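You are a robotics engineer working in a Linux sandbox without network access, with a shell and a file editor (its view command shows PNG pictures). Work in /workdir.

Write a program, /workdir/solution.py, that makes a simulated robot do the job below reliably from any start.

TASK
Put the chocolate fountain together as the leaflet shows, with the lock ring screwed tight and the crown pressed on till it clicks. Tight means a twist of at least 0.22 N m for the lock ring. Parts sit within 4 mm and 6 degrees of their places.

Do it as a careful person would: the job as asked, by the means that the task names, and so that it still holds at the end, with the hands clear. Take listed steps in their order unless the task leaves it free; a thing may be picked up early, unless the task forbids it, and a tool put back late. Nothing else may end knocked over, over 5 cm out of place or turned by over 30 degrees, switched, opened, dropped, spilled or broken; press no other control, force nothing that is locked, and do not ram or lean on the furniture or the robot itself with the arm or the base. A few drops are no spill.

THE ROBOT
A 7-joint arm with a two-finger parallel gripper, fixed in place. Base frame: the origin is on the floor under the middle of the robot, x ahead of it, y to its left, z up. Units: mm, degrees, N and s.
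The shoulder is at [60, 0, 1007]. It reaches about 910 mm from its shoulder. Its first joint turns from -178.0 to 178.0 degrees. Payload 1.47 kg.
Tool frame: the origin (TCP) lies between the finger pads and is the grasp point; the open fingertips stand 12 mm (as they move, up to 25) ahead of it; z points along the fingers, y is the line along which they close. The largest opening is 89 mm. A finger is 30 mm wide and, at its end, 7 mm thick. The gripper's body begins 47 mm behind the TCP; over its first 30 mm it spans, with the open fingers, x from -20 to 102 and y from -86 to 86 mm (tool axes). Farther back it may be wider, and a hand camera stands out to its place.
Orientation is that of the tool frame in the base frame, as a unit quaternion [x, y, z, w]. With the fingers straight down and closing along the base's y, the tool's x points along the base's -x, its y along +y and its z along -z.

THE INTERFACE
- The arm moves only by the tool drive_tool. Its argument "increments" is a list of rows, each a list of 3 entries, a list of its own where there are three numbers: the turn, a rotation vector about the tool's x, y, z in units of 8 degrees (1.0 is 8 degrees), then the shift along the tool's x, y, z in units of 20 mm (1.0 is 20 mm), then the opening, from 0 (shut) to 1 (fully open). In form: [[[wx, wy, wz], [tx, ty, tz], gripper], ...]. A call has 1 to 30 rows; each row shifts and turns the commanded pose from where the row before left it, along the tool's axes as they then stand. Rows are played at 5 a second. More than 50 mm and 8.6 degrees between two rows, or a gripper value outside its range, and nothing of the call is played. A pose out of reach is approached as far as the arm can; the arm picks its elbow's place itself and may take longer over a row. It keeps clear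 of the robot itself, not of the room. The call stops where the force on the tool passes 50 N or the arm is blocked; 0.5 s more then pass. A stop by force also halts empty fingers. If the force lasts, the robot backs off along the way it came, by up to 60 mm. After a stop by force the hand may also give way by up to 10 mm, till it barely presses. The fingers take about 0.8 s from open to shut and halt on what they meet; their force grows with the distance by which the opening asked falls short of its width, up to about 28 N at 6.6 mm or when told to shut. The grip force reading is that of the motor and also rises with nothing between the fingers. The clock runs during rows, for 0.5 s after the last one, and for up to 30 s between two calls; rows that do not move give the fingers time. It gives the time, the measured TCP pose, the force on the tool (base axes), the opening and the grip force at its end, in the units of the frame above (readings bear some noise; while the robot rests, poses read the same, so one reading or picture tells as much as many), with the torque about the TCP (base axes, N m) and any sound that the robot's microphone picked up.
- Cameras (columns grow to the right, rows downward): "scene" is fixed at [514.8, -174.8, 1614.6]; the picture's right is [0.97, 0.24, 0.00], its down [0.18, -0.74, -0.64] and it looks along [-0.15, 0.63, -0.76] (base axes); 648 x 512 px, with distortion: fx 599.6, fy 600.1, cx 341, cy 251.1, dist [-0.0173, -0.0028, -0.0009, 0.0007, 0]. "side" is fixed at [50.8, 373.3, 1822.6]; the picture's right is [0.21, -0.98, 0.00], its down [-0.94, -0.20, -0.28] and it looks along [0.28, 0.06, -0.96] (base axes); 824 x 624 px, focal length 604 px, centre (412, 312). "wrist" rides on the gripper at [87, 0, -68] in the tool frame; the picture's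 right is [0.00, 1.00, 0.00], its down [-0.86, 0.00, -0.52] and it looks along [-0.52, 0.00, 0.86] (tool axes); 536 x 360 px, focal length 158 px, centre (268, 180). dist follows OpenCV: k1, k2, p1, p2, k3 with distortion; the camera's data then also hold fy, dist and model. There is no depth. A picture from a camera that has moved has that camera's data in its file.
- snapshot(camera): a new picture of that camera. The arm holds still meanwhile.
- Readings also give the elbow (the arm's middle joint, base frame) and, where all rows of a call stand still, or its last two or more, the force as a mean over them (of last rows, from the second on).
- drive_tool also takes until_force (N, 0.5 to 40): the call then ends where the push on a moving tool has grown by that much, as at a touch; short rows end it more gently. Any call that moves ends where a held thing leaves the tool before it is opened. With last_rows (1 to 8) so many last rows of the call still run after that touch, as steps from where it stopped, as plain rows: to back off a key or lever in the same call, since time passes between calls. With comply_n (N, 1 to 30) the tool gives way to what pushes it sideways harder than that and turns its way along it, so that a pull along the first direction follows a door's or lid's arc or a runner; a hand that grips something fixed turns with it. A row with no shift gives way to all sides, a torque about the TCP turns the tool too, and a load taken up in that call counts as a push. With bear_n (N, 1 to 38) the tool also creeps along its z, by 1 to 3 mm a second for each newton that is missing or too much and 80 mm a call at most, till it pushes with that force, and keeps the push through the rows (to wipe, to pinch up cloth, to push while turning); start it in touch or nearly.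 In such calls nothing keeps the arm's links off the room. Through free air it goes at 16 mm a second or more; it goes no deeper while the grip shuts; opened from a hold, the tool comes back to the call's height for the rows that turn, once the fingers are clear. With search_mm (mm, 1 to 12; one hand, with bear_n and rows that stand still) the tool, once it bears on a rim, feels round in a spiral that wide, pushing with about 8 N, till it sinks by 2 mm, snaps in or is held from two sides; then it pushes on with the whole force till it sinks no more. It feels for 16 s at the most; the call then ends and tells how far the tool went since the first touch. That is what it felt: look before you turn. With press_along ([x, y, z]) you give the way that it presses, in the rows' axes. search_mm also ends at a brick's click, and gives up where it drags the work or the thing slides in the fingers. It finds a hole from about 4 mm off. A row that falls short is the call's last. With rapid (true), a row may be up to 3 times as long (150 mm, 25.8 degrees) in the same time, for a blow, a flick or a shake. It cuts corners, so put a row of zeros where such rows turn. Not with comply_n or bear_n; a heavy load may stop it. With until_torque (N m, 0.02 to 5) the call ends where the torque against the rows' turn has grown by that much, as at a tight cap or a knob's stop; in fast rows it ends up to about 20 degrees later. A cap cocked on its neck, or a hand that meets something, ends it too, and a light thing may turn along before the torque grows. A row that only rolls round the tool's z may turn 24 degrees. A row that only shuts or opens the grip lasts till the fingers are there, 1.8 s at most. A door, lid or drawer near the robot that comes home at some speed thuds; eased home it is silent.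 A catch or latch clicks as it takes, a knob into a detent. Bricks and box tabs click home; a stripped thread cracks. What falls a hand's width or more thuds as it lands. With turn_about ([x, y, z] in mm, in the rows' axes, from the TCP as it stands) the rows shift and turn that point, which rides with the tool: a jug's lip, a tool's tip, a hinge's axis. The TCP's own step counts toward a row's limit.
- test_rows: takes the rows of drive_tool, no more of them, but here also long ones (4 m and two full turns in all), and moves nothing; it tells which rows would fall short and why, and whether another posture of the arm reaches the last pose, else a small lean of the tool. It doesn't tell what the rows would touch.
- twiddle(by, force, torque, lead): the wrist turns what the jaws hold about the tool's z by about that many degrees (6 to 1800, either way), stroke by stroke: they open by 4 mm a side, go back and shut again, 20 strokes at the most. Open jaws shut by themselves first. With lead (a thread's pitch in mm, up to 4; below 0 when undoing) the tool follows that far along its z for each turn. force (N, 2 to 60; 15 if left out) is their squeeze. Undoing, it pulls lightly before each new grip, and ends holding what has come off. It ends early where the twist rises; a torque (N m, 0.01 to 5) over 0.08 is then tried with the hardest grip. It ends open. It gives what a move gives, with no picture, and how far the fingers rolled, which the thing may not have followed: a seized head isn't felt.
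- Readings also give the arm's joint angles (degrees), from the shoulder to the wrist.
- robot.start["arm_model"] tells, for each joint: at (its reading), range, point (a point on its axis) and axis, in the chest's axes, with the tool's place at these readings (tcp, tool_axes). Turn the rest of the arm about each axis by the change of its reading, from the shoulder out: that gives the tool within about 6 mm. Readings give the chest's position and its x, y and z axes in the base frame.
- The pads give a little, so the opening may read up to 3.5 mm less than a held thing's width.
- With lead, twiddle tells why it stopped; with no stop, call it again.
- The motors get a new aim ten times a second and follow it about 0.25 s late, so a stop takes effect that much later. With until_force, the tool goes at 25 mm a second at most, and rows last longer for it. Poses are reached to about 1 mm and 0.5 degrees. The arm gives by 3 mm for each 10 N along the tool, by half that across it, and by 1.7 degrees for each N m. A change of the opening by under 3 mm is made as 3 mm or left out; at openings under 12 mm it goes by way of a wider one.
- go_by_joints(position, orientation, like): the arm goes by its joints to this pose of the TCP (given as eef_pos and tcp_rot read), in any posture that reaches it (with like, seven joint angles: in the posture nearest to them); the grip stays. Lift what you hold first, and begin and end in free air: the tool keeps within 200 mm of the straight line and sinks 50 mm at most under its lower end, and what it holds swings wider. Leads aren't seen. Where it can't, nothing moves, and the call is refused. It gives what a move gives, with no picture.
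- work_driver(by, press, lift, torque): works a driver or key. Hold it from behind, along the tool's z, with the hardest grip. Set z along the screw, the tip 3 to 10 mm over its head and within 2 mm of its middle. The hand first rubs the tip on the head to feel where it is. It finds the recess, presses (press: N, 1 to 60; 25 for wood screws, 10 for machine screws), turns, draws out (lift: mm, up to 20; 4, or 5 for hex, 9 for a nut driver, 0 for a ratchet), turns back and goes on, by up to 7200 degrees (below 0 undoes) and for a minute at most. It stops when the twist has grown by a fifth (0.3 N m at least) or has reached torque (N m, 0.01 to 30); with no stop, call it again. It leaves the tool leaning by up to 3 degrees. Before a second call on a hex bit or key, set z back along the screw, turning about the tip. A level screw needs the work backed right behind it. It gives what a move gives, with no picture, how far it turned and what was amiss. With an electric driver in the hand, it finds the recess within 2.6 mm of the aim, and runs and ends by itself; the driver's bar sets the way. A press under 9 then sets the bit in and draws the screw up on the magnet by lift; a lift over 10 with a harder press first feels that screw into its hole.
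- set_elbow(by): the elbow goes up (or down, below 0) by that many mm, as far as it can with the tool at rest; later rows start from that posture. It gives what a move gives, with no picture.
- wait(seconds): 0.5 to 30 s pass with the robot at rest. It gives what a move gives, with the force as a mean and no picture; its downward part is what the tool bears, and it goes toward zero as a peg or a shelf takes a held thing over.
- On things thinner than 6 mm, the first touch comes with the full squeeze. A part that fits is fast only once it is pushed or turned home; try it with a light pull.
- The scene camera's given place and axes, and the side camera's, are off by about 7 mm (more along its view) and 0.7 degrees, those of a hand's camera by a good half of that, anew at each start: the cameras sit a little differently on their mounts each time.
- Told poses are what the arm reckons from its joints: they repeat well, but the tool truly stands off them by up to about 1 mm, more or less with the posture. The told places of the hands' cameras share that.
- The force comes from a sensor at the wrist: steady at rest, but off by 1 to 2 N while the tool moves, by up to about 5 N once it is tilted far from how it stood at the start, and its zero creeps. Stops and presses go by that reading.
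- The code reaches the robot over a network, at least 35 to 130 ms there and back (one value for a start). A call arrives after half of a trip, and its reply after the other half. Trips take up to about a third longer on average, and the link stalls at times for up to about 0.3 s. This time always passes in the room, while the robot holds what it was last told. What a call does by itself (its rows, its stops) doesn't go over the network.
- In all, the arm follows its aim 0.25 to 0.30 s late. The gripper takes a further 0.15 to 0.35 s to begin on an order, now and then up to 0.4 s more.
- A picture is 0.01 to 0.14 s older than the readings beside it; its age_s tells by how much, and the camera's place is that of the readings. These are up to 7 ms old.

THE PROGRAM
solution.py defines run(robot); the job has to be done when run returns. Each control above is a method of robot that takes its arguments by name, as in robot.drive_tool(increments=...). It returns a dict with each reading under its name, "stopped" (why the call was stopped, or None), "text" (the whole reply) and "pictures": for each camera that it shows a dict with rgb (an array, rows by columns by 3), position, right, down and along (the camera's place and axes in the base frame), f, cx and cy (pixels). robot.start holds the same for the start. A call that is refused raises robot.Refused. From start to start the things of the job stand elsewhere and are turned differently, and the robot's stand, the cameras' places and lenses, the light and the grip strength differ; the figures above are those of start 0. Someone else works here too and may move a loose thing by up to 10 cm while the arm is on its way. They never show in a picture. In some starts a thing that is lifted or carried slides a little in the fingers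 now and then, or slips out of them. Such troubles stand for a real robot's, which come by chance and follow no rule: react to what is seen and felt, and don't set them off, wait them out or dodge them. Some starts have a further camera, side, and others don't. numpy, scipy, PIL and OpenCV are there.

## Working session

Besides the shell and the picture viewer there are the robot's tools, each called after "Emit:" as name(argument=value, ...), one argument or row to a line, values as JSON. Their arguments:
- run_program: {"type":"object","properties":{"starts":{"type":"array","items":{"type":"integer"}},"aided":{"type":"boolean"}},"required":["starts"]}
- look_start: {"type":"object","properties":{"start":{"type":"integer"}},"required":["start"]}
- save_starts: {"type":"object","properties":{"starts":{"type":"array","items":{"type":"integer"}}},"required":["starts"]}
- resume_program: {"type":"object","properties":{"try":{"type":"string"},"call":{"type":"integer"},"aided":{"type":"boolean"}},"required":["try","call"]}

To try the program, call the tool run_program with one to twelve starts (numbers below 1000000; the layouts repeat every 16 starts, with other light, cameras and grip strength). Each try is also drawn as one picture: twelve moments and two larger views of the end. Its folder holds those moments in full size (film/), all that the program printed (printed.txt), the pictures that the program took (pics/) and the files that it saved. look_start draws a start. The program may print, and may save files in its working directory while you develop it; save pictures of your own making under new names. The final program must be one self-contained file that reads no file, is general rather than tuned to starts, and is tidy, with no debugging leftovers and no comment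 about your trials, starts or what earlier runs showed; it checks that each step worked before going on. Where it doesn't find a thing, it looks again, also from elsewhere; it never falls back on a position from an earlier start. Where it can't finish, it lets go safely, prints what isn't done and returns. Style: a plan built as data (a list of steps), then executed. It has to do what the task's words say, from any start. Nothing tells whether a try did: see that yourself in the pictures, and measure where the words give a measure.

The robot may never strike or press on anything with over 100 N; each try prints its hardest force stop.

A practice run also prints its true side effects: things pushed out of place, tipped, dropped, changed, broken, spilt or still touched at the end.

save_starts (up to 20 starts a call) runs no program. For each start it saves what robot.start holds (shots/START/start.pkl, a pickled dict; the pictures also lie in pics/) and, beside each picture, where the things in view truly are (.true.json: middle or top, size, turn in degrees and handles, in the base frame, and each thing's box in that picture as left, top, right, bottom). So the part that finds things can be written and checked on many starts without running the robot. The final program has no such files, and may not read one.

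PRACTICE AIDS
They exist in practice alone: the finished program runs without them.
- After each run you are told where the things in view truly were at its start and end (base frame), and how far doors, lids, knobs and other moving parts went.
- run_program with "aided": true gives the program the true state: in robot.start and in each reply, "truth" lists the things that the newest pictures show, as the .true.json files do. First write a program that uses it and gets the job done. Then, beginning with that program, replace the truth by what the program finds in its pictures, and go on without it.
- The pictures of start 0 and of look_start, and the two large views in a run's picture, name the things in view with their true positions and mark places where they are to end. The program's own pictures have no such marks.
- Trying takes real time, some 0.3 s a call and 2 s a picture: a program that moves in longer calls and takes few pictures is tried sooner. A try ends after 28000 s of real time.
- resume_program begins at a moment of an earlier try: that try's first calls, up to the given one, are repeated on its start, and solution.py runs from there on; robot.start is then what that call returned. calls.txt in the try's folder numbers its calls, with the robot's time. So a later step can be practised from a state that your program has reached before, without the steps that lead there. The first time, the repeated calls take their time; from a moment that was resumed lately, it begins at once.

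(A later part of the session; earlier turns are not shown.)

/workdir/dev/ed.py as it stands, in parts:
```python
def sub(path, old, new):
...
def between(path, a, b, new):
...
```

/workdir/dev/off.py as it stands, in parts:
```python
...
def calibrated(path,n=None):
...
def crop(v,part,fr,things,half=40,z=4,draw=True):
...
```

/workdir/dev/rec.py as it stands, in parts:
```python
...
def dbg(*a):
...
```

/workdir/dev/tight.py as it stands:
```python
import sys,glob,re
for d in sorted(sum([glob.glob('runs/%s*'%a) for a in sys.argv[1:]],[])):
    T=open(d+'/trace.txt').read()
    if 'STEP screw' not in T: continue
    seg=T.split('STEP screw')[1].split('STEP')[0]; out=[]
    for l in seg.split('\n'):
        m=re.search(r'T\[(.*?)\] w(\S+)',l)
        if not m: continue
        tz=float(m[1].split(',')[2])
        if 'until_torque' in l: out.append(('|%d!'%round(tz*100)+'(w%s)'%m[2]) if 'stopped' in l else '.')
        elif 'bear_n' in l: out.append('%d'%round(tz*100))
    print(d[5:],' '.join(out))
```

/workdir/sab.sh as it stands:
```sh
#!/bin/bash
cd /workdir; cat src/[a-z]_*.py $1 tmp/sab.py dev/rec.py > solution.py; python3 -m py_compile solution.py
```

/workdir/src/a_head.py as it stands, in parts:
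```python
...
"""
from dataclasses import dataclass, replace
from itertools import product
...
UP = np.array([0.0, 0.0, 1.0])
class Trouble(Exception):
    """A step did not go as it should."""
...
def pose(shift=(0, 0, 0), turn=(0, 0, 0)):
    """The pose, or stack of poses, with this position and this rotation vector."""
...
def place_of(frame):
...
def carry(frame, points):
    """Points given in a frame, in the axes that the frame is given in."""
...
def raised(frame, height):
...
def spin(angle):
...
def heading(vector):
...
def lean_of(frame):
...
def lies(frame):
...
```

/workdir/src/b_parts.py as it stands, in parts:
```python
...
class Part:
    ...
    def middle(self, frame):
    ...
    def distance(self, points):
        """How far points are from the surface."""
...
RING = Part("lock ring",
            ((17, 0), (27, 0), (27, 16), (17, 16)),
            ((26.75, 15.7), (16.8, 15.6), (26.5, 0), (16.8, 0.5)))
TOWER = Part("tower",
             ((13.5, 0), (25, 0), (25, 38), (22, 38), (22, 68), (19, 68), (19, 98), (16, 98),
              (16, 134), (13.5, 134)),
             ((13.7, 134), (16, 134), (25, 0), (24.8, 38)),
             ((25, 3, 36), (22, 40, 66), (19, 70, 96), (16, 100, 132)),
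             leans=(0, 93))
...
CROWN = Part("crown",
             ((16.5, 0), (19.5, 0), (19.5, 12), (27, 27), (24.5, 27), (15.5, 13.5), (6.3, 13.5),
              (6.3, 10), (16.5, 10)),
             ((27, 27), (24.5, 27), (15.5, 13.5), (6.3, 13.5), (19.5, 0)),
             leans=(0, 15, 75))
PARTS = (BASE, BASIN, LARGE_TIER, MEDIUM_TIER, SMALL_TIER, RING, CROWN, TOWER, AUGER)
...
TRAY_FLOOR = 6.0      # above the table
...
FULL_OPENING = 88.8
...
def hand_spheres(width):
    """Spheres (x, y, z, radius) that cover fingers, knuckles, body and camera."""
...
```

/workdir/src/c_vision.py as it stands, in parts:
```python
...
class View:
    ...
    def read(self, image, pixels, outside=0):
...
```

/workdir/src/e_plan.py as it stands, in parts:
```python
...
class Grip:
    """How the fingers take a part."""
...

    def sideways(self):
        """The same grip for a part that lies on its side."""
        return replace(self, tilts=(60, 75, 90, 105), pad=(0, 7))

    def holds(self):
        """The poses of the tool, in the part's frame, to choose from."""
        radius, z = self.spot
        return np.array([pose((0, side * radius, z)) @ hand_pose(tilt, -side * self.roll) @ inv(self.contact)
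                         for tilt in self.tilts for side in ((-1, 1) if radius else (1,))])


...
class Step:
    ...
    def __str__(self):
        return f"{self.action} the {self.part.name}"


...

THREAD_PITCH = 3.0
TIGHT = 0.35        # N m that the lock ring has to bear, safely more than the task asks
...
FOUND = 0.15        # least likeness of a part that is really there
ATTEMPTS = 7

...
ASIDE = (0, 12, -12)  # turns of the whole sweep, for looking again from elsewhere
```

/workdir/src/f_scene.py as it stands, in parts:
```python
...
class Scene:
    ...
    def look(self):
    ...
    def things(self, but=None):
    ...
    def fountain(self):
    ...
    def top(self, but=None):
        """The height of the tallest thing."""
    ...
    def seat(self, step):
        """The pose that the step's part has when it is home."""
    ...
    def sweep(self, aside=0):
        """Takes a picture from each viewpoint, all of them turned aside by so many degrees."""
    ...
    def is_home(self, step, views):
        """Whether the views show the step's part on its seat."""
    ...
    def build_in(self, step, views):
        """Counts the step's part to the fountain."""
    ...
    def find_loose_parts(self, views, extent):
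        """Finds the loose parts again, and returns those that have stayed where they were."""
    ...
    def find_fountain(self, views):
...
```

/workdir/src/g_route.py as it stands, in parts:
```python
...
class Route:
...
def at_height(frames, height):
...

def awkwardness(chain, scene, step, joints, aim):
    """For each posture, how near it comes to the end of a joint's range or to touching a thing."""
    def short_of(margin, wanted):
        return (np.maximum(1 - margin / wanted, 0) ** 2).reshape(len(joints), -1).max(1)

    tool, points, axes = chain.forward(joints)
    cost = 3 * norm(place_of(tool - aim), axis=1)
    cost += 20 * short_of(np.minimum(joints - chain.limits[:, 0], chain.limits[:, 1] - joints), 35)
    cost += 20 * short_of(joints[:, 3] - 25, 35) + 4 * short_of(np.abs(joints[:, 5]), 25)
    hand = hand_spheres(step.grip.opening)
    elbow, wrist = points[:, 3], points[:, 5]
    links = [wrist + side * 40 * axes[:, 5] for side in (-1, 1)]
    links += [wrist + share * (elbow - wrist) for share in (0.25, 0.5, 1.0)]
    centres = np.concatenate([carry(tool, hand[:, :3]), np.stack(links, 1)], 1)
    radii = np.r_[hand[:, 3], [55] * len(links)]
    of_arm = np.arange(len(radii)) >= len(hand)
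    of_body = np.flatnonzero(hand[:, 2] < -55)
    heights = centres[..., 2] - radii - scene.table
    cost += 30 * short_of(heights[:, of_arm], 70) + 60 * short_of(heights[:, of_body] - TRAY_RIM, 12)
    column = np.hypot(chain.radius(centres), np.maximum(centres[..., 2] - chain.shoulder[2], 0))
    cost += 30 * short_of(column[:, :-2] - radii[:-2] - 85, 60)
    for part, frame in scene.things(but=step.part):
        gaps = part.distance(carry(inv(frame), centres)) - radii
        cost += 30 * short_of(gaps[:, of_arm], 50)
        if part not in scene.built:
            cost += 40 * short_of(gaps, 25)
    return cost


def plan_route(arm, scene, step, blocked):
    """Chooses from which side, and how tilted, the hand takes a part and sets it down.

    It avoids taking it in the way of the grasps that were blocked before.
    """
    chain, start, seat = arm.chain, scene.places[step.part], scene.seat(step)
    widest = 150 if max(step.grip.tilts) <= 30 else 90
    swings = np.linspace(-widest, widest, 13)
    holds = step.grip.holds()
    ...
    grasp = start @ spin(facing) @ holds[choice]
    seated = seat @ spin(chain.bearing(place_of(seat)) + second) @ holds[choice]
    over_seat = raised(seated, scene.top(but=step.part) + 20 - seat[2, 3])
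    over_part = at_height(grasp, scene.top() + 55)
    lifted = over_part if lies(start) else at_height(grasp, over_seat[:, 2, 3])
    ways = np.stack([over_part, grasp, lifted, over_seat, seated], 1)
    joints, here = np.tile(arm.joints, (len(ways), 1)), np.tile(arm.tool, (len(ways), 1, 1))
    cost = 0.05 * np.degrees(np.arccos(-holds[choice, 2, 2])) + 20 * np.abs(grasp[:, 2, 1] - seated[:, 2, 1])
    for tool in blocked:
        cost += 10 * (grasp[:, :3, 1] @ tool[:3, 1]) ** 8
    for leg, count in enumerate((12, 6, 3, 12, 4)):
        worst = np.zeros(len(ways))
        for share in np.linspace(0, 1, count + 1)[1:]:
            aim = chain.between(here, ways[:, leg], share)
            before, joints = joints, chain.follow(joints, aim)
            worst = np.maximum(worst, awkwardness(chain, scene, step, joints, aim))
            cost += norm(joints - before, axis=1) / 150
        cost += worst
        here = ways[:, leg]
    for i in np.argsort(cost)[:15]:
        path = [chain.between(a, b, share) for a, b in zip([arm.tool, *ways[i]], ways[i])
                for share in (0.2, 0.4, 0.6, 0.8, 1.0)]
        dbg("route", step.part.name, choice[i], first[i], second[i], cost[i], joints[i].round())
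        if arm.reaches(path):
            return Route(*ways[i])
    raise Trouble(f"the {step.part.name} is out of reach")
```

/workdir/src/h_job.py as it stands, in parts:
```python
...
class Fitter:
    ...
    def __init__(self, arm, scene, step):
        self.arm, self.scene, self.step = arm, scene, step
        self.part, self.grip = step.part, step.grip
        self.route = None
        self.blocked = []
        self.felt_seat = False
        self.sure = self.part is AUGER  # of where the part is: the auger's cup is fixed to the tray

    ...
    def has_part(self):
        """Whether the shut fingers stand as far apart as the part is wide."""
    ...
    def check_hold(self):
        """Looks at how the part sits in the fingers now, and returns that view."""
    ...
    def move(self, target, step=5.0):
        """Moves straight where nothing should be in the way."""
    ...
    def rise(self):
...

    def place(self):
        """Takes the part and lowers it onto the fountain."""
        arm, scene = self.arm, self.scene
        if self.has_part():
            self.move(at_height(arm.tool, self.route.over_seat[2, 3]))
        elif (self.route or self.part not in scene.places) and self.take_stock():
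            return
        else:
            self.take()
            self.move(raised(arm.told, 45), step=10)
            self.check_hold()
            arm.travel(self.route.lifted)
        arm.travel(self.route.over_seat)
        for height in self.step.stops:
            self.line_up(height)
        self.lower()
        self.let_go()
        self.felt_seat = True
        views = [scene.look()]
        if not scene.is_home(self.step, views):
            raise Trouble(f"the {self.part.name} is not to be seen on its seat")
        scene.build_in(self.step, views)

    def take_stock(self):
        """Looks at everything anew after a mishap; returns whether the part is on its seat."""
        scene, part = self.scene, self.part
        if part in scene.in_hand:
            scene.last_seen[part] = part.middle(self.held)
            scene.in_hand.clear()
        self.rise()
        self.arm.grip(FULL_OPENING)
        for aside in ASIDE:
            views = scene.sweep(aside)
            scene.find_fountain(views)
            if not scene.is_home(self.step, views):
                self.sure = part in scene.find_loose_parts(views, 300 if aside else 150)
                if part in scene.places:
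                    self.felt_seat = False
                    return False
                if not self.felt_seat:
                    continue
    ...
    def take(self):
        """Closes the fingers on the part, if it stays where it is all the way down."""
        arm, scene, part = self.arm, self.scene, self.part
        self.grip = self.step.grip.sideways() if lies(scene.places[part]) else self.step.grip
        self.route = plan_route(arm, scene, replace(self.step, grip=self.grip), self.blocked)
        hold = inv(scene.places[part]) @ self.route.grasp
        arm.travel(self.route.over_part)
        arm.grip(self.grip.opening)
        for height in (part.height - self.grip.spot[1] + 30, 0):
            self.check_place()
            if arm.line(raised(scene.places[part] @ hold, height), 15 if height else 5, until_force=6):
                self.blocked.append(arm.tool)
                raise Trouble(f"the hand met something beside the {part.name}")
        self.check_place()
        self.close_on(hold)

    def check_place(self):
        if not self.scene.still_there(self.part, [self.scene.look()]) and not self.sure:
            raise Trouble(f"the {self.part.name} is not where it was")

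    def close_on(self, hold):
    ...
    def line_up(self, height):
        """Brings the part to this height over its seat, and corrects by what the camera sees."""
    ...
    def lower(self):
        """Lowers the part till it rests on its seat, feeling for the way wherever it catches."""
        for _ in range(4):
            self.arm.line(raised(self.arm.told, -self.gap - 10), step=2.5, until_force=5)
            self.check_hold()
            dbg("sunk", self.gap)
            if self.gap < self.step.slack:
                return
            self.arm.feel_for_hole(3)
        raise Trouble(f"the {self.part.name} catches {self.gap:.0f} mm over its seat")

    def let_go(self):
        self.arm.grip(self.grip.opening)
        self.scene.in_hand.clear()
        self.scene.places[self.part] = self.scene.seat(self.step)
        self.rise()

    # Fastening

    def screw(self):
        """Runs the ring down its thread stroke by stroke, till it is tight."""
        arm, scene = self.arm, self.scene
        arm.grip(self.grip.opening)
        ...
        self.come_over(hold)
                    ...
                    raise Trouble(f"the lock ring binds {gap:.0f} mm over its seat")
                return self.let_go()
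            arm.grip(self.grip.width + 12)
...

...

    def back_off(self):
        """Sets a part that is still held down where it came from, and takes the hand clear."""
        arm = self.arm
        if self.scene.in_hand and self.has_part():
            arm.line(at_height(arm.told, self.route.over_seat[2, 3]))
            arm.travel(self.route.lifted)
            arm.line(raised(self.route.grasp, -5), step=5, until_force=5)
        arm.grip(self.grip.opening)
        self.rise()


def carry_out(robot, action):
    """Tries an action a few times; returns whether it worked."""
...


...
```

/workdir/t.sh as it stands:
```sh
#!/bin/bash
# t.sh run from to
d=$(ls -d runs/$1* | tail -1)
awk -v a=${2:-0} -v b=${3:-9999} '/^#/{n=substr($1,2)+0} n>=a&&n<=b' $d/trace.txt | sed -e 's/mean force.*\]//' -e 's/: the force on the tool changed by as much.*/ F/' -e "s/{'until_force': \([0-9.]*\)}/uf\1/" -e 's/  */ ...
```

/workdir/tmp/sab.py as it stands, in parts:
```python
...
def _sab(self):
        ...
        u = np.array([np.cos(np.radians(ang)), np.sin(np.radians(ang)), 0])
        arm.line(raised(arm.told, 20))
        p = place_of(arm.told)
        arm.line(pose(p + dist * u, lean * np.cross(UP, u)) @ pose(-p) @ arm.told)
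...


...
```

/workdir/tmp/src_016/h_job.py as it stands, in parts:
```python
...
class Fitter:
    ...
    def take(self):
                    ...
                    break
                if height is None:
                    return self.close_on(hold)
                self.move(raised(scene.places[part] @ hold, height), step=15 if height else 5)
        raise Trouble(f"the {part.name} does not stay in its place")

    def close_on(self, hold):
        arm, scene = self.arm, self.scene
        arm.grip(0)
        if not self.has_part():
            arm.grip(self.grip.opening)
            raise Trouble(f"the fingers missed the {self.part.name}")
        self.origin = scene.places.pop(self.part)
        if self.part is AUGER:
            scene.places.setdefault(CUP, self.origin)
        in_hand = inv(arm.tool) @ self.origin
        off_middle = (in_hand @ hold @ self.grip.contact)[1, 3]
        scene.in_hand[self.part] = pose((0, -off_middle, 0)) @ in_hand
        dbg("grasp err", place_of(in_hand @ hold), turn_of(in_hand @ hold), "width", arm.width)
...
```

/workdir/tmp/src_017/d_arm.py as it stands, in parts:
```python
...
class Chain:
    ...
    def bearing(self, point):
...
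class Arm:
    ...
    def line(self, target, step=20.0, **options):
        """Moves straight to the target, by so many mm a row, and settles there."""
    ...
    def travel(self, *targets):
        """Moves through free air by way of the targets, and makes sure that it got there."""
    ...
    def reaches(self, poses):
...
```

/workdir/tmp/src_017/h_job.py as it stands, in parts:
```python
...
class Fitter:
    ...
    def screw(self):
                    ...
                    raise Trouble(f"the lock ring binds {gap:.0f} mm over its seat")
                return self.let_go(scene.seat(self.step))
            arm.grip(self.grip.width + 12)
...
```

```bash
cd /workdir && python3 dev/tight.py 020 019 | cut -c1-200; grep -m1 -B9 -A10 "fingers missed" runs/020_start1/trace.txt | sed 's/, /,/g; s/: the torque grew.*//' | cut -c1-150; echo; grep -m1 -B14 -A6 "medium tier is not where" runs/020_start8/trace.txt | sed 's/, /,/g' | cut -c1-170; echo; python3 dev/sum.py 020_start4 | cut -c1-500;  grep -m1 -B3 -A6 "drive.*held thing left" runs/020_start12/trace.txt | sed 's/, /,/g' | cut -c1-170
```

```text
019_start10 . . . . . . . |-4!(w53.3) 4 16 28 21 17 12 47 58
019_start12 . . . . . . . |-8!(w52.0) 27 7 44 47
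019_start8 . . . . . . . |-31!(w52.4) 11 49 21 57 52
020_start1 
020_start12 . . . . . . . |-2!(w52.4) 8 31 33 42 46
020_start4 . . . . . . . |-8!(w52.3) 10 19 31 60 29 49 72
020_start8 . . . . . . . |-18!(w51.9) 37 46
   > placed 0.55 [ 0.83 -3.43 -0.59]
   > fountain [457.95  88.71 826.35] [0.25 0.55 0.22]
   > STEP screw the lock ring
#234 drive n1  t477.0 p[458.2,88.7,976.6] F[-0.3,0.0,-0.2] T[0.01,-0.07,0.0] w78.4 g0.1 
#235 drive n24  t482.4 p[457.8,88.6,976.8] F[-0.1,0.3,-0.2] T[-0.05,-0.04,0.0] w78.4 g0.0 
#236 snap  
   > fountain [457.79  88.24 826.47] [0.13 0.64 0.14]
#237 drive n27 {'until_force': 6} t488.5 p[457.8,88.1,855.9] F[-0.2,0.0,-0.1] T[0.01,-0.05,0.0] w78.4 g0.0 
#238 drive n1  t490.1 p[458.2,88.1,858.4] F[-3.1,-0.5,6.1] T[-0.07,-0.01,-0.06] w24.8 g28.3 
PRINT trouble: the fingers missed the lock ring
#239 drive n1  t492.4 p[458.1,88.1,858.3] F[-0.2,0.0,-0.2] T[0.01,-0.06,-0.01] w78.4 g0.0 
#240 drive n8  t494.6 p[457.7,88.0,975.8] F[-0.4,0.1,-0.2] T[-0.01,-0.07,0.0] w78.4 g0.0 
#241 drive n3  t495.8 p[457.6,88.0,975.6] F[-0.4,0.3,-0.2] T[-0.03,-0.07,-0.01] w78.4 g0.0 
#242 snap  {'basin': ([458.0,88.0],813.0,-84.0,0)}
   > fountain [458.23  88.25 826.47] [0.15 0.61 0.16]
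#243 drive n27 {'until_force': 6} t501.9 p[458.4,88.7,855.4] F[-0.3,0.2,-0.1] T[-0.02,-0.08,0.0] w78.4 g0.1 
#244 drive n1  t503.4 p[458.2,88.9,858.3] F[-3.4,0.1,6.7] T[-0.02,0.2,0.05] w24.8 g27.2 
PRINT trouble: the fingers missed the lock ring
#245 drive n1  t505.7 p[458.2,88.8,858.3] F[-0.2,0.1,-0.2] T[0.0,-0.05,0.0] w77.6 g0.1 
#246 drive n8  t507.8 p[458.3,88.4,975.5] F[-0.2,0.2,-0.1] T[-0.02,-0.05,-0.01] w77.6 g0.1 

   > hold [0.04 0.08 0.14] [ 0.03 -0.01  0.  ] 0.58 centre [596.79  60.95 821.71] lean 0.1
#619 drive n9  t1212.9 p[597.8,54.0,1064.5] F[0.5,-0.2,-1.4] T[0.1,0.07,0.05] w45.6 g27.6 
#620 drive n13  t1216.1 p[403.2,338.9,1064.9] F[0.9,0.0,-0.9] T[0.02,0.12,0.06] w45.6 g26.7 
#621 drive n13  t1219.4 p[597.9,54.2,1064.7] F[0.4,0.2,-1.2] T[0.05,0.05,0.05] w45.6 g27.3 
#622 drive n13  t1221.8 p[597.8,54.7,888.3] F[0.3,0.4,-1.0] T[0.04,0.04,0.03] w31.6 g1.4 heard: thud | stopped in row 10: the held thing left the tool; the commanded pose
#623 drive n19 {'until_force': 3} t1226.2 p[598.0,53.9,804.6] F[0.6,0.0,-0.4] T[0.04,0.07,0.07] w0.0 g15.0 
#624 drive n1  t1229.1 p[598.2,54.0,806.4] F[0.9,-0.4,2.4] T[0.05,0.08,0.09] w69.2 g0.1 
#625 drive n15  t1232.7 p[597.8,54.3,1052.0] F[0.8,-0.1,-1.3] T[0.08,0.1,0.08] w68.7 g0.1 
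   > route medium tier 0 90.0 90.0 3.41 [   7.   18.   20.  111.   42.   77. -128.]
#626 test every row is in reach {'medium  tier': ([598.0,49.0],1004.0,-50.0,0)}
#627 drive n3  t1235.1 p[597.7,54.3,1051.8] F[0.8,0.0,-1.4] T[0.09,0.1,0.09] w68.7 g0.0 
#628 drive n1  t1235.9 p[597.7,54.4,1051.8] F[0.8,0.0,-1.3] T[0.09,0.09,0.08] w68.7 g0.0 
#629 snap  
   > again medium tier 0.03 15.29 [597.    61.11 760.47]
PRINT trouble: the medium tier is not where it was
#630 drive n1  t1237.3 p[597.7,54.3,1051.9] F[0.9,0.2,-0.9] T[0.07,0.1,0.1] w89.2 g0.4 heard: thud
#631 drive n18  t1241.9 p[478.5,166.0,1056.4] F[0.3,0.3,-0.8] T[-0.08,-0.02,-0.03] w88.8 g0.0 heard: thud,thud
#632 snap  {'medium  tier': ([63.0,-382.0],0.0,-98.0,0)}
#633 drive n8  t1244.3 p[579.4,23.9,1057.1] F[0.2,0.2,-0.8] T[-0.08,-0.02,-0.02] w88.8 g0.1 
#634 snap  
#635 drive n10  t1247.1 p[546.6,277.6,1056.4] F[0.6,0.2,-1.1] T[-0.01,0.01,0.0] w88.8 g0.0 

020_start4 |bas@19 17 SEARCH 4 L62 |loc@100 0 L38 |screw@178 0 |tow@221 [#231   5: the held thing left the too] L0 [#257  the tower is not where it was] L0 -2 L29 |aug@337 0 L39 |lar@614 -1 L56 |med@659 <thud> [#671   8: the held thing left the too] L0 -0 L36 |sma@735 <thud> [#758  the small tier is not where it was] L0 [#787   3: the held thing left the too] L0 <thud> [#819   7: the held thing left the too] L0 0 L23 |cro@863 10 SEARCH 1 L33 |press@944 1 <snap> -1
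#359 snap  {'auger': ([554.0,-269.0],806.0,-84.0,0)}
#360 drive n8  t733.3 p[551.1,-269.3,1145.3] F[-0.2,-0.1,-0.4] T[0.01,-0.01,0.01] w11.5 g28.0 
#361 drive n9  t735.8 p[490.0,-66.0,1145.1] F[-0.1,-0.2,-0.7] T[0.02,-0.02,0.01] w11.5 g27.6 
#362 drive n9  t737.9 p[551.1,-270.3,1145.5] F[-0.2,0.0,-0.5] T[-0.01,-0.02,0.01] w0.0 g22.7 heard: thud,thud | stopped in row 9: the held thing left the tool; the comman
PRINT trouble: stopped in row 9: the held thing left the too
#363 drive n1  t740.0 p[550.9,-270.2,1145.7] F[-0.3,0.3,-0.2] T[-0.04,-0.04,0.0] w88.7 g0.1 
#364 drive n13  t743.2 p[423.7,-264.8,1027.8] F[-0.6,0.7,0.1] T[-0.08,-0.07,0.05] w88.7 g0.1 
#365 snap  {'auger': ([505.0,-169.0],748.0,134.0,84)}
#366 drive n8  t745.6 p[357.5,-425.9,1027.7] F[-1.0,0.6,-0.3] T[-0.1,-0.12,0.07] w88.7 g0.0 
#367 snap  
```

```bash
cd /workdir && grep "'lock ring': " runs/020_start1/trace.txt | sed "s/'basin[^)]*)//; s/'base[^)]*)//" | cut -c1-90 | head -30; W=160 ./t.sh 020_start1 222 233
```

```text
#108 snap  {'lock ring': ([322.0, 331.0], 805.0, -103.0, 0)}
#116 test every row is in reach {'lock ring': ([322.0, 331.0], 761.0, -103.0, 0)}
#126 snap  {'lock ring': ([323.0, 331.0], 806.0, -103.0, 0)}
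#134 test every row is in reach {'lock ring': ([323.0, 331.0], 761.0, -103.0, 0)}
#144 snap  {'lock ring': ([323.0, 331.0], 806.0, -103.0, 0)}
#152 test every row is in reach {'lock ring': ([323.0, 331.0], 761.0, -107.0, 0)}
#157 snap  {'lock ring': ([386.0, 349.0], 761.0, -108.0, 0)}
#188 snap  {'lock ring': ([385.0, 349.0], 806.0, -108.0, 0)}
#193 snap  {'lock ring': ([371.0, 378.0], 761.0, -75.0, 180), 'crown': ([336.0, 417.0], 76
#220 snap  {'lock ring': ([371.0, 378.0], 806.0, -75.0, 180), 'crown': ([334.0, 418.0], 76
#224 snap  {'lock ring': ([458.0, 89.0], 872.0, -110.0, 180)}
#227 snap  {'lock ring': ([458.0, 89.0], 841.0, -110.0, 180)}
#230 snap  {'lock ring': ([458.0, 88.0], 817.0, -109.0, 180)}
#248 snap  {'lock ring': ([457.0, 88.0], 817.0, -109.0, 180)}
#254 snap  {, 'lock ring': ([458.0, 88.0], 817.0, -109.0, 180)}
#266 snap  {'lock ring': ([457.0, 88.0], 817.0, -108.0, 180)}
#272 snap  {'lock ring': ([458.0, 88.0], 817.0, -108.0, 180)}
#284 snap  {, 'lock ring': ([457.0, 88.0], 817.0, -108.0, 180)}
#290 snap  {'lock ring': ([458.0, 88.0], 817.0, -107.0, 180)}
#296 snap  {'lock ring': ([457.0, 88.0], 817.0, -107.0, 180)}
#302 snap  {'lock ring': ([458.0, 88.0], 817.0, -107.0, 180)}
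#314 snap  {'lock ring': ([458.0, 88.0], 817.0, -108.0, 180)}
#320 snap  {'lock ring': ([459.0, 88.0], 817.0, -108.0, 180)}
#326 snap  {, 'lock ring': ([457.0, 88.0], 817.0, -108.0, 180)}
#332 snap  {, 'lock ring': ([458.0, 88.0], 817.0, -108.0, 180)}
#356 snap  {'lock ring': ([459.0, 88.0], 817.0, -108.0, 180)}
#362 snap  {'lock ring': ([458.0, 88.0], 817.0, -108.0, 180)}
#368 snap  {'lock ring': ([457.0, 88.0], 817.0, -108.0, 180)}
#374 snap  {'lock ring': ([458.0, 88.0], 817.0, -108.0, 180)}
#386 snap  {, 'lock ring': ([457.0, 88.0], 817.0, -107.0, 180)}
#222 snap 
 > again tower 0.46 0.97 [323.96 347.79 761.34]
#223 drive n12 uf6 t484.2 p[326.1,348.4,893.5] F[-0.1,0.1,-0.1] T[-0.01,-0.01,0.02] w56.3 g0.0 
#224 snap 
 > again tower 0.38 0.28 [323.97 347.59 761.35]
#225 drive n1 t486.4 p[326.1,348.5,893.7] F[-0.4,0.2,-0.1] T[0.0,-0.02,0.02] w31.7 g28.2 
 > grasp err [-1.36 -1.88 -0.15] [-0.09 -0.07 -0.38] width 31.7
#226 drive n7 uf6 t489.2 p[326.4,348.7,938.7] F[-0.1,0.0,-1.4] T[0.0,0.0,0.01] w31.7 g27.5 
#227 snap {'tower': ([325.0,347.0],806.0,-87.0,1)}
 > hold [-0.16 0.05 0.23] [0.13 0.21 -0. ] 0.44 centre [325.73 347.55 873.57] lean 0.25
#228 drive n6 t491.2 p[326.1,347.2,1073.8] F[-0.1,0.0,-1.3] T[0.0,-0.01,0.01] w31.7 g27.8 
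#229 drive n16 t495.2 p[494.1,-65.5,1074.0] F[-0.2,-0.2,-1.7] T[0.03,-0.03,0.01] w31.7 g28.2 
#230 drive n16 t499.0 p[325.8,347.3,1074.1] F[-0.1,-0.1,-1.7] T[0.01,-0.01,0.02] w31.7 g27.7 
#231 drive n9 t501.5 p[325.1,347.1,938.9] F[-0.2,-0.4,-1.3] T[0.06,-0.02,0.02] w31.7 g27.7 
#232 drive n12 uf3 t504.4 p[325.5,347.4,893.9] F[0.1,-0.5,0.1] T[0.04,-0.02,0.01] w31.7 g27.7 stopped in row 12 F
#233 drive n1 t505.9 p[325.6,347.4,893.9] F[-0.1,-0.1,0.0] T[0.03,-0.01,0.02] w56.0 g0.1 
```

```bash
cd /workdir && sed -i 's|^d=.*|d=runs/$1|' t.sh && W=160 ./t.sh 020_start1 228 231; grep -B12 "drive.*held thing left" runs/020_start8/trace.txt | grep -m1 "route\|again" | cut -c1-60; cat > tmp/b4.py <<'EOF'
exec(open('/workdir/dev/off.py').read())
sc,sh=calibrated('runs/020_start1'); d={s['i']:s for s in sh}
ims=[]
for n in (185,217,230):
    v=d[n]['view']; ims.append(crop(v,RING,pose(place_of(v.tool)-30*UP),[],half=60,z=3,draw=False))
cv2.imwrite('tmp/a.png',np.hstack(ims))
EOF
python3 tmp/b4.py
```

```text
#228 drive n3 uf6 t469.5 p[457.8,89.1,869.7] F[-0.3,0.2,-0.4] T[-0.02,-0.07,0.0] w53.6 g27.3 
#229 drive n12 uf5 t472.4 p[458.7,88.5,846.8] F[-0.1,0.3,0.3] T[-0.02,-0.07,0.0] w53.1 g26.8 stopped in row 12 F
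#230 snap {'lock ring': ([458.0,88.0],817.0,-109.0,180)}
 > hold [0. -0.04 -0.02] [0.02 -0. -0. ] 0.38 centre [458.84 87.96 825.33] lean 0.27
 > sunk -8.56
#231 drive n1 t473.7 p[458.7,88.5,846.8] F[-0.4,0.2,-0.1] T[-0.02,-0.08,0.0] w78.4 g0.0 
   > again lock ring 0.52 0.27 [216.04 419.78 760.48]
```

View /workdir/tmp/a.png

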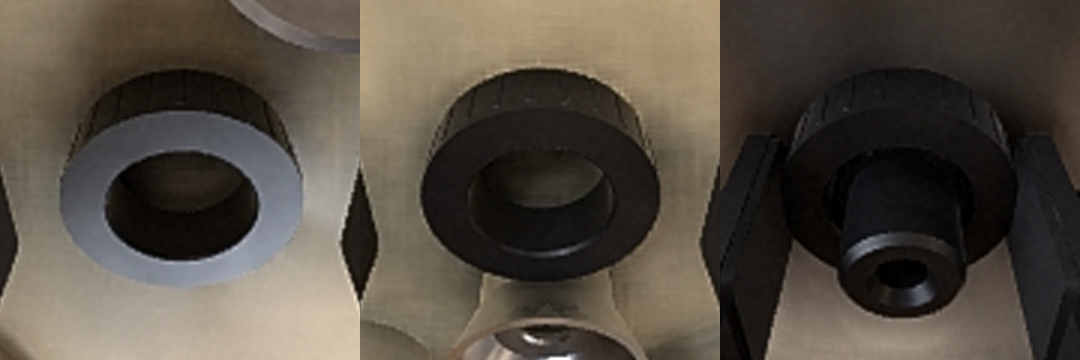

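```bash
cd /workdir && cp -r src tmp/src_020 && python3 - <<'EOF'
exec(open('dev/ed.py').read())
between('e_plan.py','    def sideways(self):','    def holds(self):','')
sub('e_plan.py','''THREAD_PITCH =''','''# How a part that has fallen over is taken, by the number of quarter turns that it leans.
SIDEWAYS = (-60, -45, 60, 75, 90, 105)
RESCUE_GRIPS = {(TOWER, 1): Grip(32, (0, 118), SIDEWAYS, pad=(0, 7)),
                (RING, 1): Grip(54, (0, 8), (60,)),
                (RING, 2): Grip(54, (0, 6), (150,), pad=(0, 0)),
                (CROWN, 1): Grip(54, (0, 26.5), (-30, 45, 60)),
                (CROWN, 2): Grip(39, (0, 6), (150,), pad=(0, 0))}

THREAD_PITCH =''')
sub('e_plan.py','ATTEMPTS = 7','ATTEMPTS = 8')
sub('b_parts.py','''(6.3, 13.5), (19.5, 0)),
             leans=(0, 15, 75))''','''(6.3, 13.5), (19.5, 0), (16.5, 0)),
             leans=(0, 15, 75, 180))''')
sub('b_parts.py','''(26.5, 0), (16.8, 0.5)))''','''(26.5, 0), (16.8, 0.5)),
            leans=(0, 12, 25, 90))''')
between('g_route.py','def plan_route(','    for tool in blocked','''def plan_route(arm, scene, part, grip, seat, blocked):
    """Chooses from which side, and how tilted, the hand takes a part and sets it down on a seat.

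    It avoids the directions of the grasps that were blocked before.
    """
    chain, start, holds = arm.chain, scene.places[part], grip.holds()
    widest = 150 if max(grip.tilts) <= 30 else 90
    swings = np.linspace(-widest, widest, 13)
    sides = chain.bearing(place_of(start)) + swings
    if lies(start):
        sides = heading(-start[2, :3]) + np.arange(0, 360, 20 if lean_of(start) > 135 else 180)
    choice, first, second = map(np.array, zip(*product(range(len(holds)), sides, swings)))
    grasp = start @ spin(first) @ holds[choice]
    seated = (pose(part.middle(seat)) @ spin(chain.bearing(place_of(seat)) + second)
              @ pose(-part.middle(seat)) @ seat @ holds[choice])
    over_seat = raised(seated, scene.top(but=part) + 20 - seat[2, 3])
    over_part = at_height(grasp, scene.top() + 55)
    lifted = over_part if lies(start) else at_height(grasp, over_seat[:, 2, 3])
    ways = np.stack([over_part, grasp, lifted, over_seat, seated], 1)
    joints, here = np.tile(arm.joints, (len(ways), 1)), np.tile(arm.tool, (len(ways), 1, 1))
    cost = 0.05 * np.degrees(np.arccos(-holds[choice, 2, 2]))
''')
sub('g_route.py','awkwardness(chain, scene, step, joints, aim))','awkwardness(chain, scene, part, grip, joints, aim))')
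sub('g_route.py','def awkwardness(chain, scene, step, joints, aim):','def awkwardness(chain, scene, part, grip, joints, aim):')
sub('g_route.py','hand_spheres(step.grip.opening)','hand_spheres(grip.opening)')
sub('g_route.py','''    for part, frame in scene.things(but=step.part):
        gaps = part.distance(carry(inv(frame), centres)) - radii
        cost += 30 * short_of(gaps[:, of_arm], 50)
        if part not in scene.built:
''','''    for other, frame in scene.things(but=part):
        gaps = other.distance(carry(inv(frame), centres)) - radii
        cost += 30 * short_of(gaps[:, of_arm], 50)
        if other not in scene.built or lies(scene.places[part]):
''')
s=open('src/g_route.py').read().replace('step.part.name','part.name').replace('        if arm.reaches(path):','        if cost[i] < 250 and arm.reaches(path):'); open('src/g_route.py','w').write(s)
sub('a_head.py','from dataclasses import dataclass, replace','from dataclasses import dataclass')

between('h_job.py','    def place(self):','        hold = inv(scene.places[part]) @ self.route.grasp','''    def place(self):
        """Takes the part and lowers it onto the fountain."""
        arm, scene, step = self.arm, self.scene, self.step
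        if self.has_part() and self.grip is step.grip:
            self.move(at_height(arm.tool, self.route.over_seat[2, 3]))
        else:
            if self.route or self.part not in scene.places:
                self.take_stock()
            if self.part in scene.built:
                return
            self.set_upright()
            self.take(step.grip, scene.seat(step))
        arm.travel(self.route.over_seat)
        for height in step.stops:
            self.line_up(height)
        self.lower()
        self.let_go(scene.seat(step))
        self.felt_seat = True
        views = [scene.look()]
        if not scene.is_home(step, views):
            raise Trouble(f"the {self.part.name} is not to be seen on its seat")
        scene.build_in(step, views)

    def take_stock(self):
        """Looks at everything anew after a mishap, farther round each time that the part isn't found."""
        scene, part = self.scene, self.part
        if part in scene.in_hand:
            scene.last_seen[part] = part.middle(self.held)
            scene.in_hand.clear()
        self.rise()
        self.arm.grip(FULL_OPENING)
        views = scene.sweep(ASIDE[self.misses % len(ASIDE)])
        scene.find_fountain(views)
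        if scene.is_home(self.step, views):
            return scene.build_in(self.step, views)
        self.sure = part in scene.find_loose_parts(views, min(150 + 75 * self.misses, 400))
        if part in scene.places:
            self.felt_seat = False
        elif self.felt_seat:
            scene.build_in(self.step, views)
        else:
            self.misses += 1
            raise Trouble(f"the {part.name} is not to be seen")

    def set_upright(self):
        """Turns a part that has fallen over upright, setting it down after each quarter turn."""
        arm, scene, part = self.arm, self.scene, self.part
        for quarters in (2, 1):
            if round(lean_of(scene.places[part]) / 90) == quarters:
                grip = RESCUE_GRIPS[part, quarters]
                spot = carry(scene.places[part], [grip.spot[1] * UP])[0]
                spot[2] = scene.table + TRAY_FLOOR + max(grip.spot[1], 24)
                self.take(grip, pose(spot, (0, 90 * (quarters - 1), 0)) @ pose(-grip.spot[1] * UP))
                arm.travel(self.route.over_seat)
                arm.line(self.route.seated, step=5, until_force=4)
                self.let_go(self.held)
                self.take_stock()
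        if lies(scene.places[part]):
            raise Trouble(f"the {part.name} has fallen over")

    def take(self, grip, seat):
        """Lifts the part, if it stays where it is all the while that the hand comes down."""
        arm, scene, part = self.arm, self.scene, self.part
        self.grip = grip
        self.route = plan_route(arm, scene, part, grip, seat, self.blocked)
''')
sub('h_job.py','''        self.close_on(hold)

''','''        self.close_on(hold)
        self.move(raised(arm.told, 45), step=10)
        self.check_hold()
        arm.travel(self.route.lifted)

''')
sub('h_job.py','''        self.felt_seat = False
        self.sure''','''        self.misses = 0
        self.felt_seat = False
        self.sure''')
sub('h_job.py','''            if self.gap < self.step.slack:
''','''            if self.part is RING and self.gap < -5:
                self.put_back(pose(RING.height * UP, (180, 0, 0)))
                raise Trouble("the lock ring passes over the thread: it is upside down")
            if self.gap < self.step.slack:
''')
between('h_job.py','    def let_go(self):','    # Fastening','''    def put_back(self, flip=np.eye(4)):
        """Sets the held part down where it came from; flip tells how it differs from what it seems."""
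        arm, route = self.arm, self.route
        arm.line(at_height(arm.told, route.over_seat[2, 3]), step=10)
        arm.travel(route.over_seat, route.lifted)
        arm.line(raised(route.grasp, -3), step=5, until_force=4)
        self.check_hold()
        self.let_go(self.held @ flip)

    def let_go(self, frame):
        self.arm.grip(self.grip.opening)
        self.scene.in_hand.clear()
        self.scene.places[self.part] = frame
        self.rise()

''')
sub('h_job.py','return self.let_go()','return self.let_go(scene.seat(self.step))')
between('h_job.py','    def back_off(self):','def carry_out','''    def back_off(self):
        """Sets down a part that is still held, and takes the hand clear."""
        if self.scene.in_hand and self.has_part():
            self.put_back()
        elif self.has_part():
            self.arm.grip(self.grip.opening)
        self.rise()


''')
s=open('tmp/sab.py').read()
s=s.replace('''        arm.line(raised(arm.told, 20))
''','''        if height is None:
            arm.line(raised(arm.told, -45), step=5, until_force=4)
            arm.grip(self.grip.opening)
            arm.line(raised(arm.told, 60))
            arm.grip(0)
            arm.line(pose(-45 * u) @ arm.told)
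            arm.line(raised(arm.told, -45))
            arm.line(pose(dist * u) @ arm.told, step=12)
            arm.line(raised(arm.told, 60))
            dbg("SABOTAGE", part.name)
            raise Trouble("sabotage " + part.name)
        if height == "flip":
            self.put_back(pose(part.height * UP, (180, 0, 0)))
            raise Trouble("sabotage " + part.name)
        arm.line(raised(arm.told, 20 + max(height - 65, 0)))
        height = min(height, 65)
''')
open('tmp/sab.py','w').write(s)
EOF
cat > tmp/s1.py <<'EOF'

SABOTAGE = {
    (398, 344): {"lock ring": (0, 0, 0, "flip"), "crown": (-10, 110, 105, 170)},
    (323, 526): {"tower": (-20, 110, 0, None), "crown": (0, 70, 88, 100)},
    (493, -66): {"tower": (-130, 110, 0, None), "crown": (0, 200, 100, 130)},
}
EOF
./sab.sh tmp/s1.py
```

```text
(no output)
```

Emit:
run_program(
  starts=[8,10,12],
  aided=true,
)

```text
start 8: the program ran to its end; ended at 1037 s after 488 calls; force stops 0; side effects: none; picture: runs/021_start8/film.png
truly, at the start (base frame, mm): chocolate fountain base middle [398.0, 344.0, 804.0], turned -112.0 degrees; fountain basin middle [221.0, 611.0, 782.0], turned -142.0 degrees; fountain tower middle [98.0, 533.0, 828.0], turned -44.0 degrees; auger middle [635.0, 275.0, 841.0], turned -45.0 degrees; large fountain tier middle [700.0, 178.0, 777.0], turned -45.0 degrees; medium fountain tier middle [597.0, 61.0, 777.0], turned -45.0 degrees; small fountain tier middle [539.0, 173.0, 777.0], turned -45.0 degrees; lock ring middle [216.0, 419.0, 769.0], turned -44.0 degrees; fountain crown middle [157.0, 476.0, 774.0], turned -44.0 degrees; fountain basin tray middle [234.0, 555.0, 763.0], turned -44.0 degrees
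truly, at the end (base frame, mm): chocolate fountain base middle [397.0, 344.0, 804.0], turned -115.0 degrees; fountain basin middle [397.0, 343.0, 834.0], turned -148.0 degrees; fountain tower middle [397.0, 344.0, 900.0], turned -81.0 degrees; auger middle [397.0, 345.0, 917.0], turned -27.0 degrees; large fountain tier middle [398.0, 344.0, 869.0], turned 15.0 degrees; medium fountain tier middle [397.0, 344.0, 901.0], turned -6.0 degrees; small fountain tier middle [397.0, 344.0, 933.0], turned -20.0 degrees; lock ring middle [397.0, 344.0, 825.0], turned 38.0 degrees; fountain crown middle [397.0, 344.0, 970.0], turned -100.0 degrees; fountain tier tray middle [617.0, 152.0, 778.0], turned -45.0 degrees
trouble: sabotage lock ring
lock ring tightened with 0.58 N m
trouble: sabotage crown
the crown clicked
the fountain is put together

start 10: the program ran to its end; ended at 494 s after 263 calls; force stops 0; side effects: none; picture: runs/021_start10/film.png
truly, at the start (base frame, mm): chocolate fountain base middle [323.0, 526.0, 804.0], turned -179.0 degrees; fountain basin middle [137.0, 768.0, 782.0], turned -145.0 degrees; fountain tower middle [9.0, 677.0, 828.0], turned -45.0 degrees; auger middle [593.0, 423.0, 841.0], turned -53.0 degrees; large fountain tier middle [644.0, 318.0, 777.0], turned -53.0 degrees; medium fountain tier middle [526.0, 216.0, 777.0], turned -53.0 degrees; small fountain tier middle [484.0, 335.0, 777.0], turned -53.0 degrees; lock ring middle [125.0, 561.0, 769.0], turned -45.0 degrees; fountain crown middle [67.0, 619.0, 774.0], turned -45.0 degrees; fountain basin tray middle [145.0, 697.0, 763.0], turned -45.0 degrees
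truly, at the end (base frame, mm): chocolate fountain base middle [322.0, 526.0, 804.0], turned -180.0 degrees; fountain basin middle [322.0, 526.0, 834.0], turned 171.0 degrees; fountain tower middle [105.0, 739.0, 783.0], turned -58.0 degrees; auger middle [593.0, 423.0, 841.0], turned -53.0 degrees; large fountain tier middle [644.0, 318.0, 777.0], turned -53.0 degrees; medium fountain tier middle [526.0, 216.0, 777.0], turned -53.0 degrees; small fountain tier middle [484.0, 335.0, 777.0], turned -53.0 degrees; lock ring middle [322.0, 526.0, 825.0], turned -70.0 degrees; fountain crown middle [67.0, 619.0, 774.0], turned -45.0 degrees; fountain tier tray middle [558.0, 303.0, 778.0], turned -53.0 degrees
lock ring tightened with 0.55 N m
trouble: sabotage tower
trouble: the tower is out of reach
trouble: the tower is out of reach
trouble: the tower is out of reach
trouble: the tower is out of reach
trouble: the tower is out of reach
trouble: the tower is out of reach
trouble: the tower is out of reach
not done: place the tower, place the auger, place the large tier, place the medium tier, place the small tier, place the crown, press the crown

start 12: the program ran to its end; ended at 674 s after 291 calls; force stops 0; side effects: fountain tower on the floor; picture: runs/021_start12/film.png
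truly, at the start (base frame, mm): chocolate fountain base middle [493.0, -66.0, 804.0], turned 50.0 degrees; fountain basin middle [493.0, 276.0, 782.0], turned -86.0 degrees; fountain tower middle [324.0, 347.0, 828.0], turned -86.0 degrees; auger middle [554.0, -269.0, 841.0], turned -90.0 degrees; large fountain tier middle [532.0, -384.0, 777.0], turned -90.0 degrees; medium fountain tier middle [376.0, -394.0, 777.0], turned -90.0 degrees; small fountain tier middle [414.0, -274.0, 777.0], turned -90.0 degrees; lock ring middle [334.0, 183.0, 769.0], turned -86.0 degrees; fountain crown middle [329.0, 265.0, 774.0], turned -86.0 degrees; fountain tier tray middle [454.0, -344.0, 778.0], turned -90.0 degrees
truly, at the end (base frame, mm): chocolate fountain base middle [492.0, -66.0, 804.0], turned 50.0 degrees; fountain basin middle [493.0, -66.0, 834.0], turned -103.0 degrees; fountain tower middle [292.0, 485.0, 22.0], turned -174.0 degrees; auger middle [554.0, -269.0, 841.0], turned -90.0 degrees; large fountain tier middle [532.0, -384.0, 777.0], turned -90.0 degrees; medium fountain tier middle [376.0, -394.0, 777.0], turned -90.0 degrees; small fountain tier middle [414.0, -274.0, 777.0], turned -90.0 degrees; lock ring middle [492.0, -66.0, 825.0], turned -109.0 degrees; fountain crown middle [329.0, 265.0, 774.0], turned -86.0 degrees; fountain tier tray middle [454.0, -344.0, 778.0], turned -90.0 degrees
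lock ring tightened with 0.59 N m
trouble: sabotage tower
trouble: the tower is not to be seen
trouble: the tower is not to be seen
trouble: the tower is not to be seen
trouble: the tower is not where it was
trouble: the fingers missed the tower
trouble: the tower is not where it was
trouble: the fingers missed the tower
not done: place the tower, place the auger, place the large tier, place the medium tier, place the small tier, place the crown, press the crown
```

```bash
cd /workdir && python3 dev/sum.py 021; ls; wc -l src/*
```

```text
021_start8 |bas@19 0 L51 |loc@43 [#61  sabotage lock ring] L2 L4 L3 -1 L38 |screw@179 0 |tow@218 -1 L38 |aug@242 1 L26 |lar@267 -0 L46 |med@294 0 L37 |sma@321 2 L30 |cro@345 <thud> [#362  sabotage crown] L5 L4 L3 -0 L32 |press@478 1 2 <snap> -0
021_start10 |bas@19 1 L66 |loc@43 0 L46 |screw@67 0 |tow@109 [#128  sabotage tower] L0 [#148  the tower is out of reach] L0 [#167  the tower is out of reach] L0 [#186  the tower is out of reach] L0 [#205  the tower is out of reach] L0 [#224  the tower is out of reach] L0 [#243  the tower is out of reach] L0 [#262  the tower is out of reach] [#263 not done: place the tower, place the auger, place the large tier, place the medium t]
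021_start12 |bas@19 2 L59 |loc@43 0 L56 |screw@67 -0 |tow@107 <thud> [#126  sabotage tower] L0 [#146  the tower is not to be seen] L0 [#165  the tower is not to be seen] L0 [#184  the tower is not to be seen] L0 [#207  the tower is not where it was] L0 [#236  the fingers missed the tower] L0 [#260  the tower is not where it was] L0 [#289  the fingers missed the tower] [#291 not done: place the tower, place the auger, place the large tier, place the medium t]
__pycache__
build.sh
dev
exp.sh
pics
runs
sab.sh
shots
solution.py
src
start0
t.sh
tmp
   77 src/a_head.py
  161 src/b_parts.py
  206 src/c_vision.py
  163 src/d_arm.py
   87 src/e_plan.py
  190 src/f_scene.py
   87 src/g_route.py
  302 src/h_job.py
 1273 total
```

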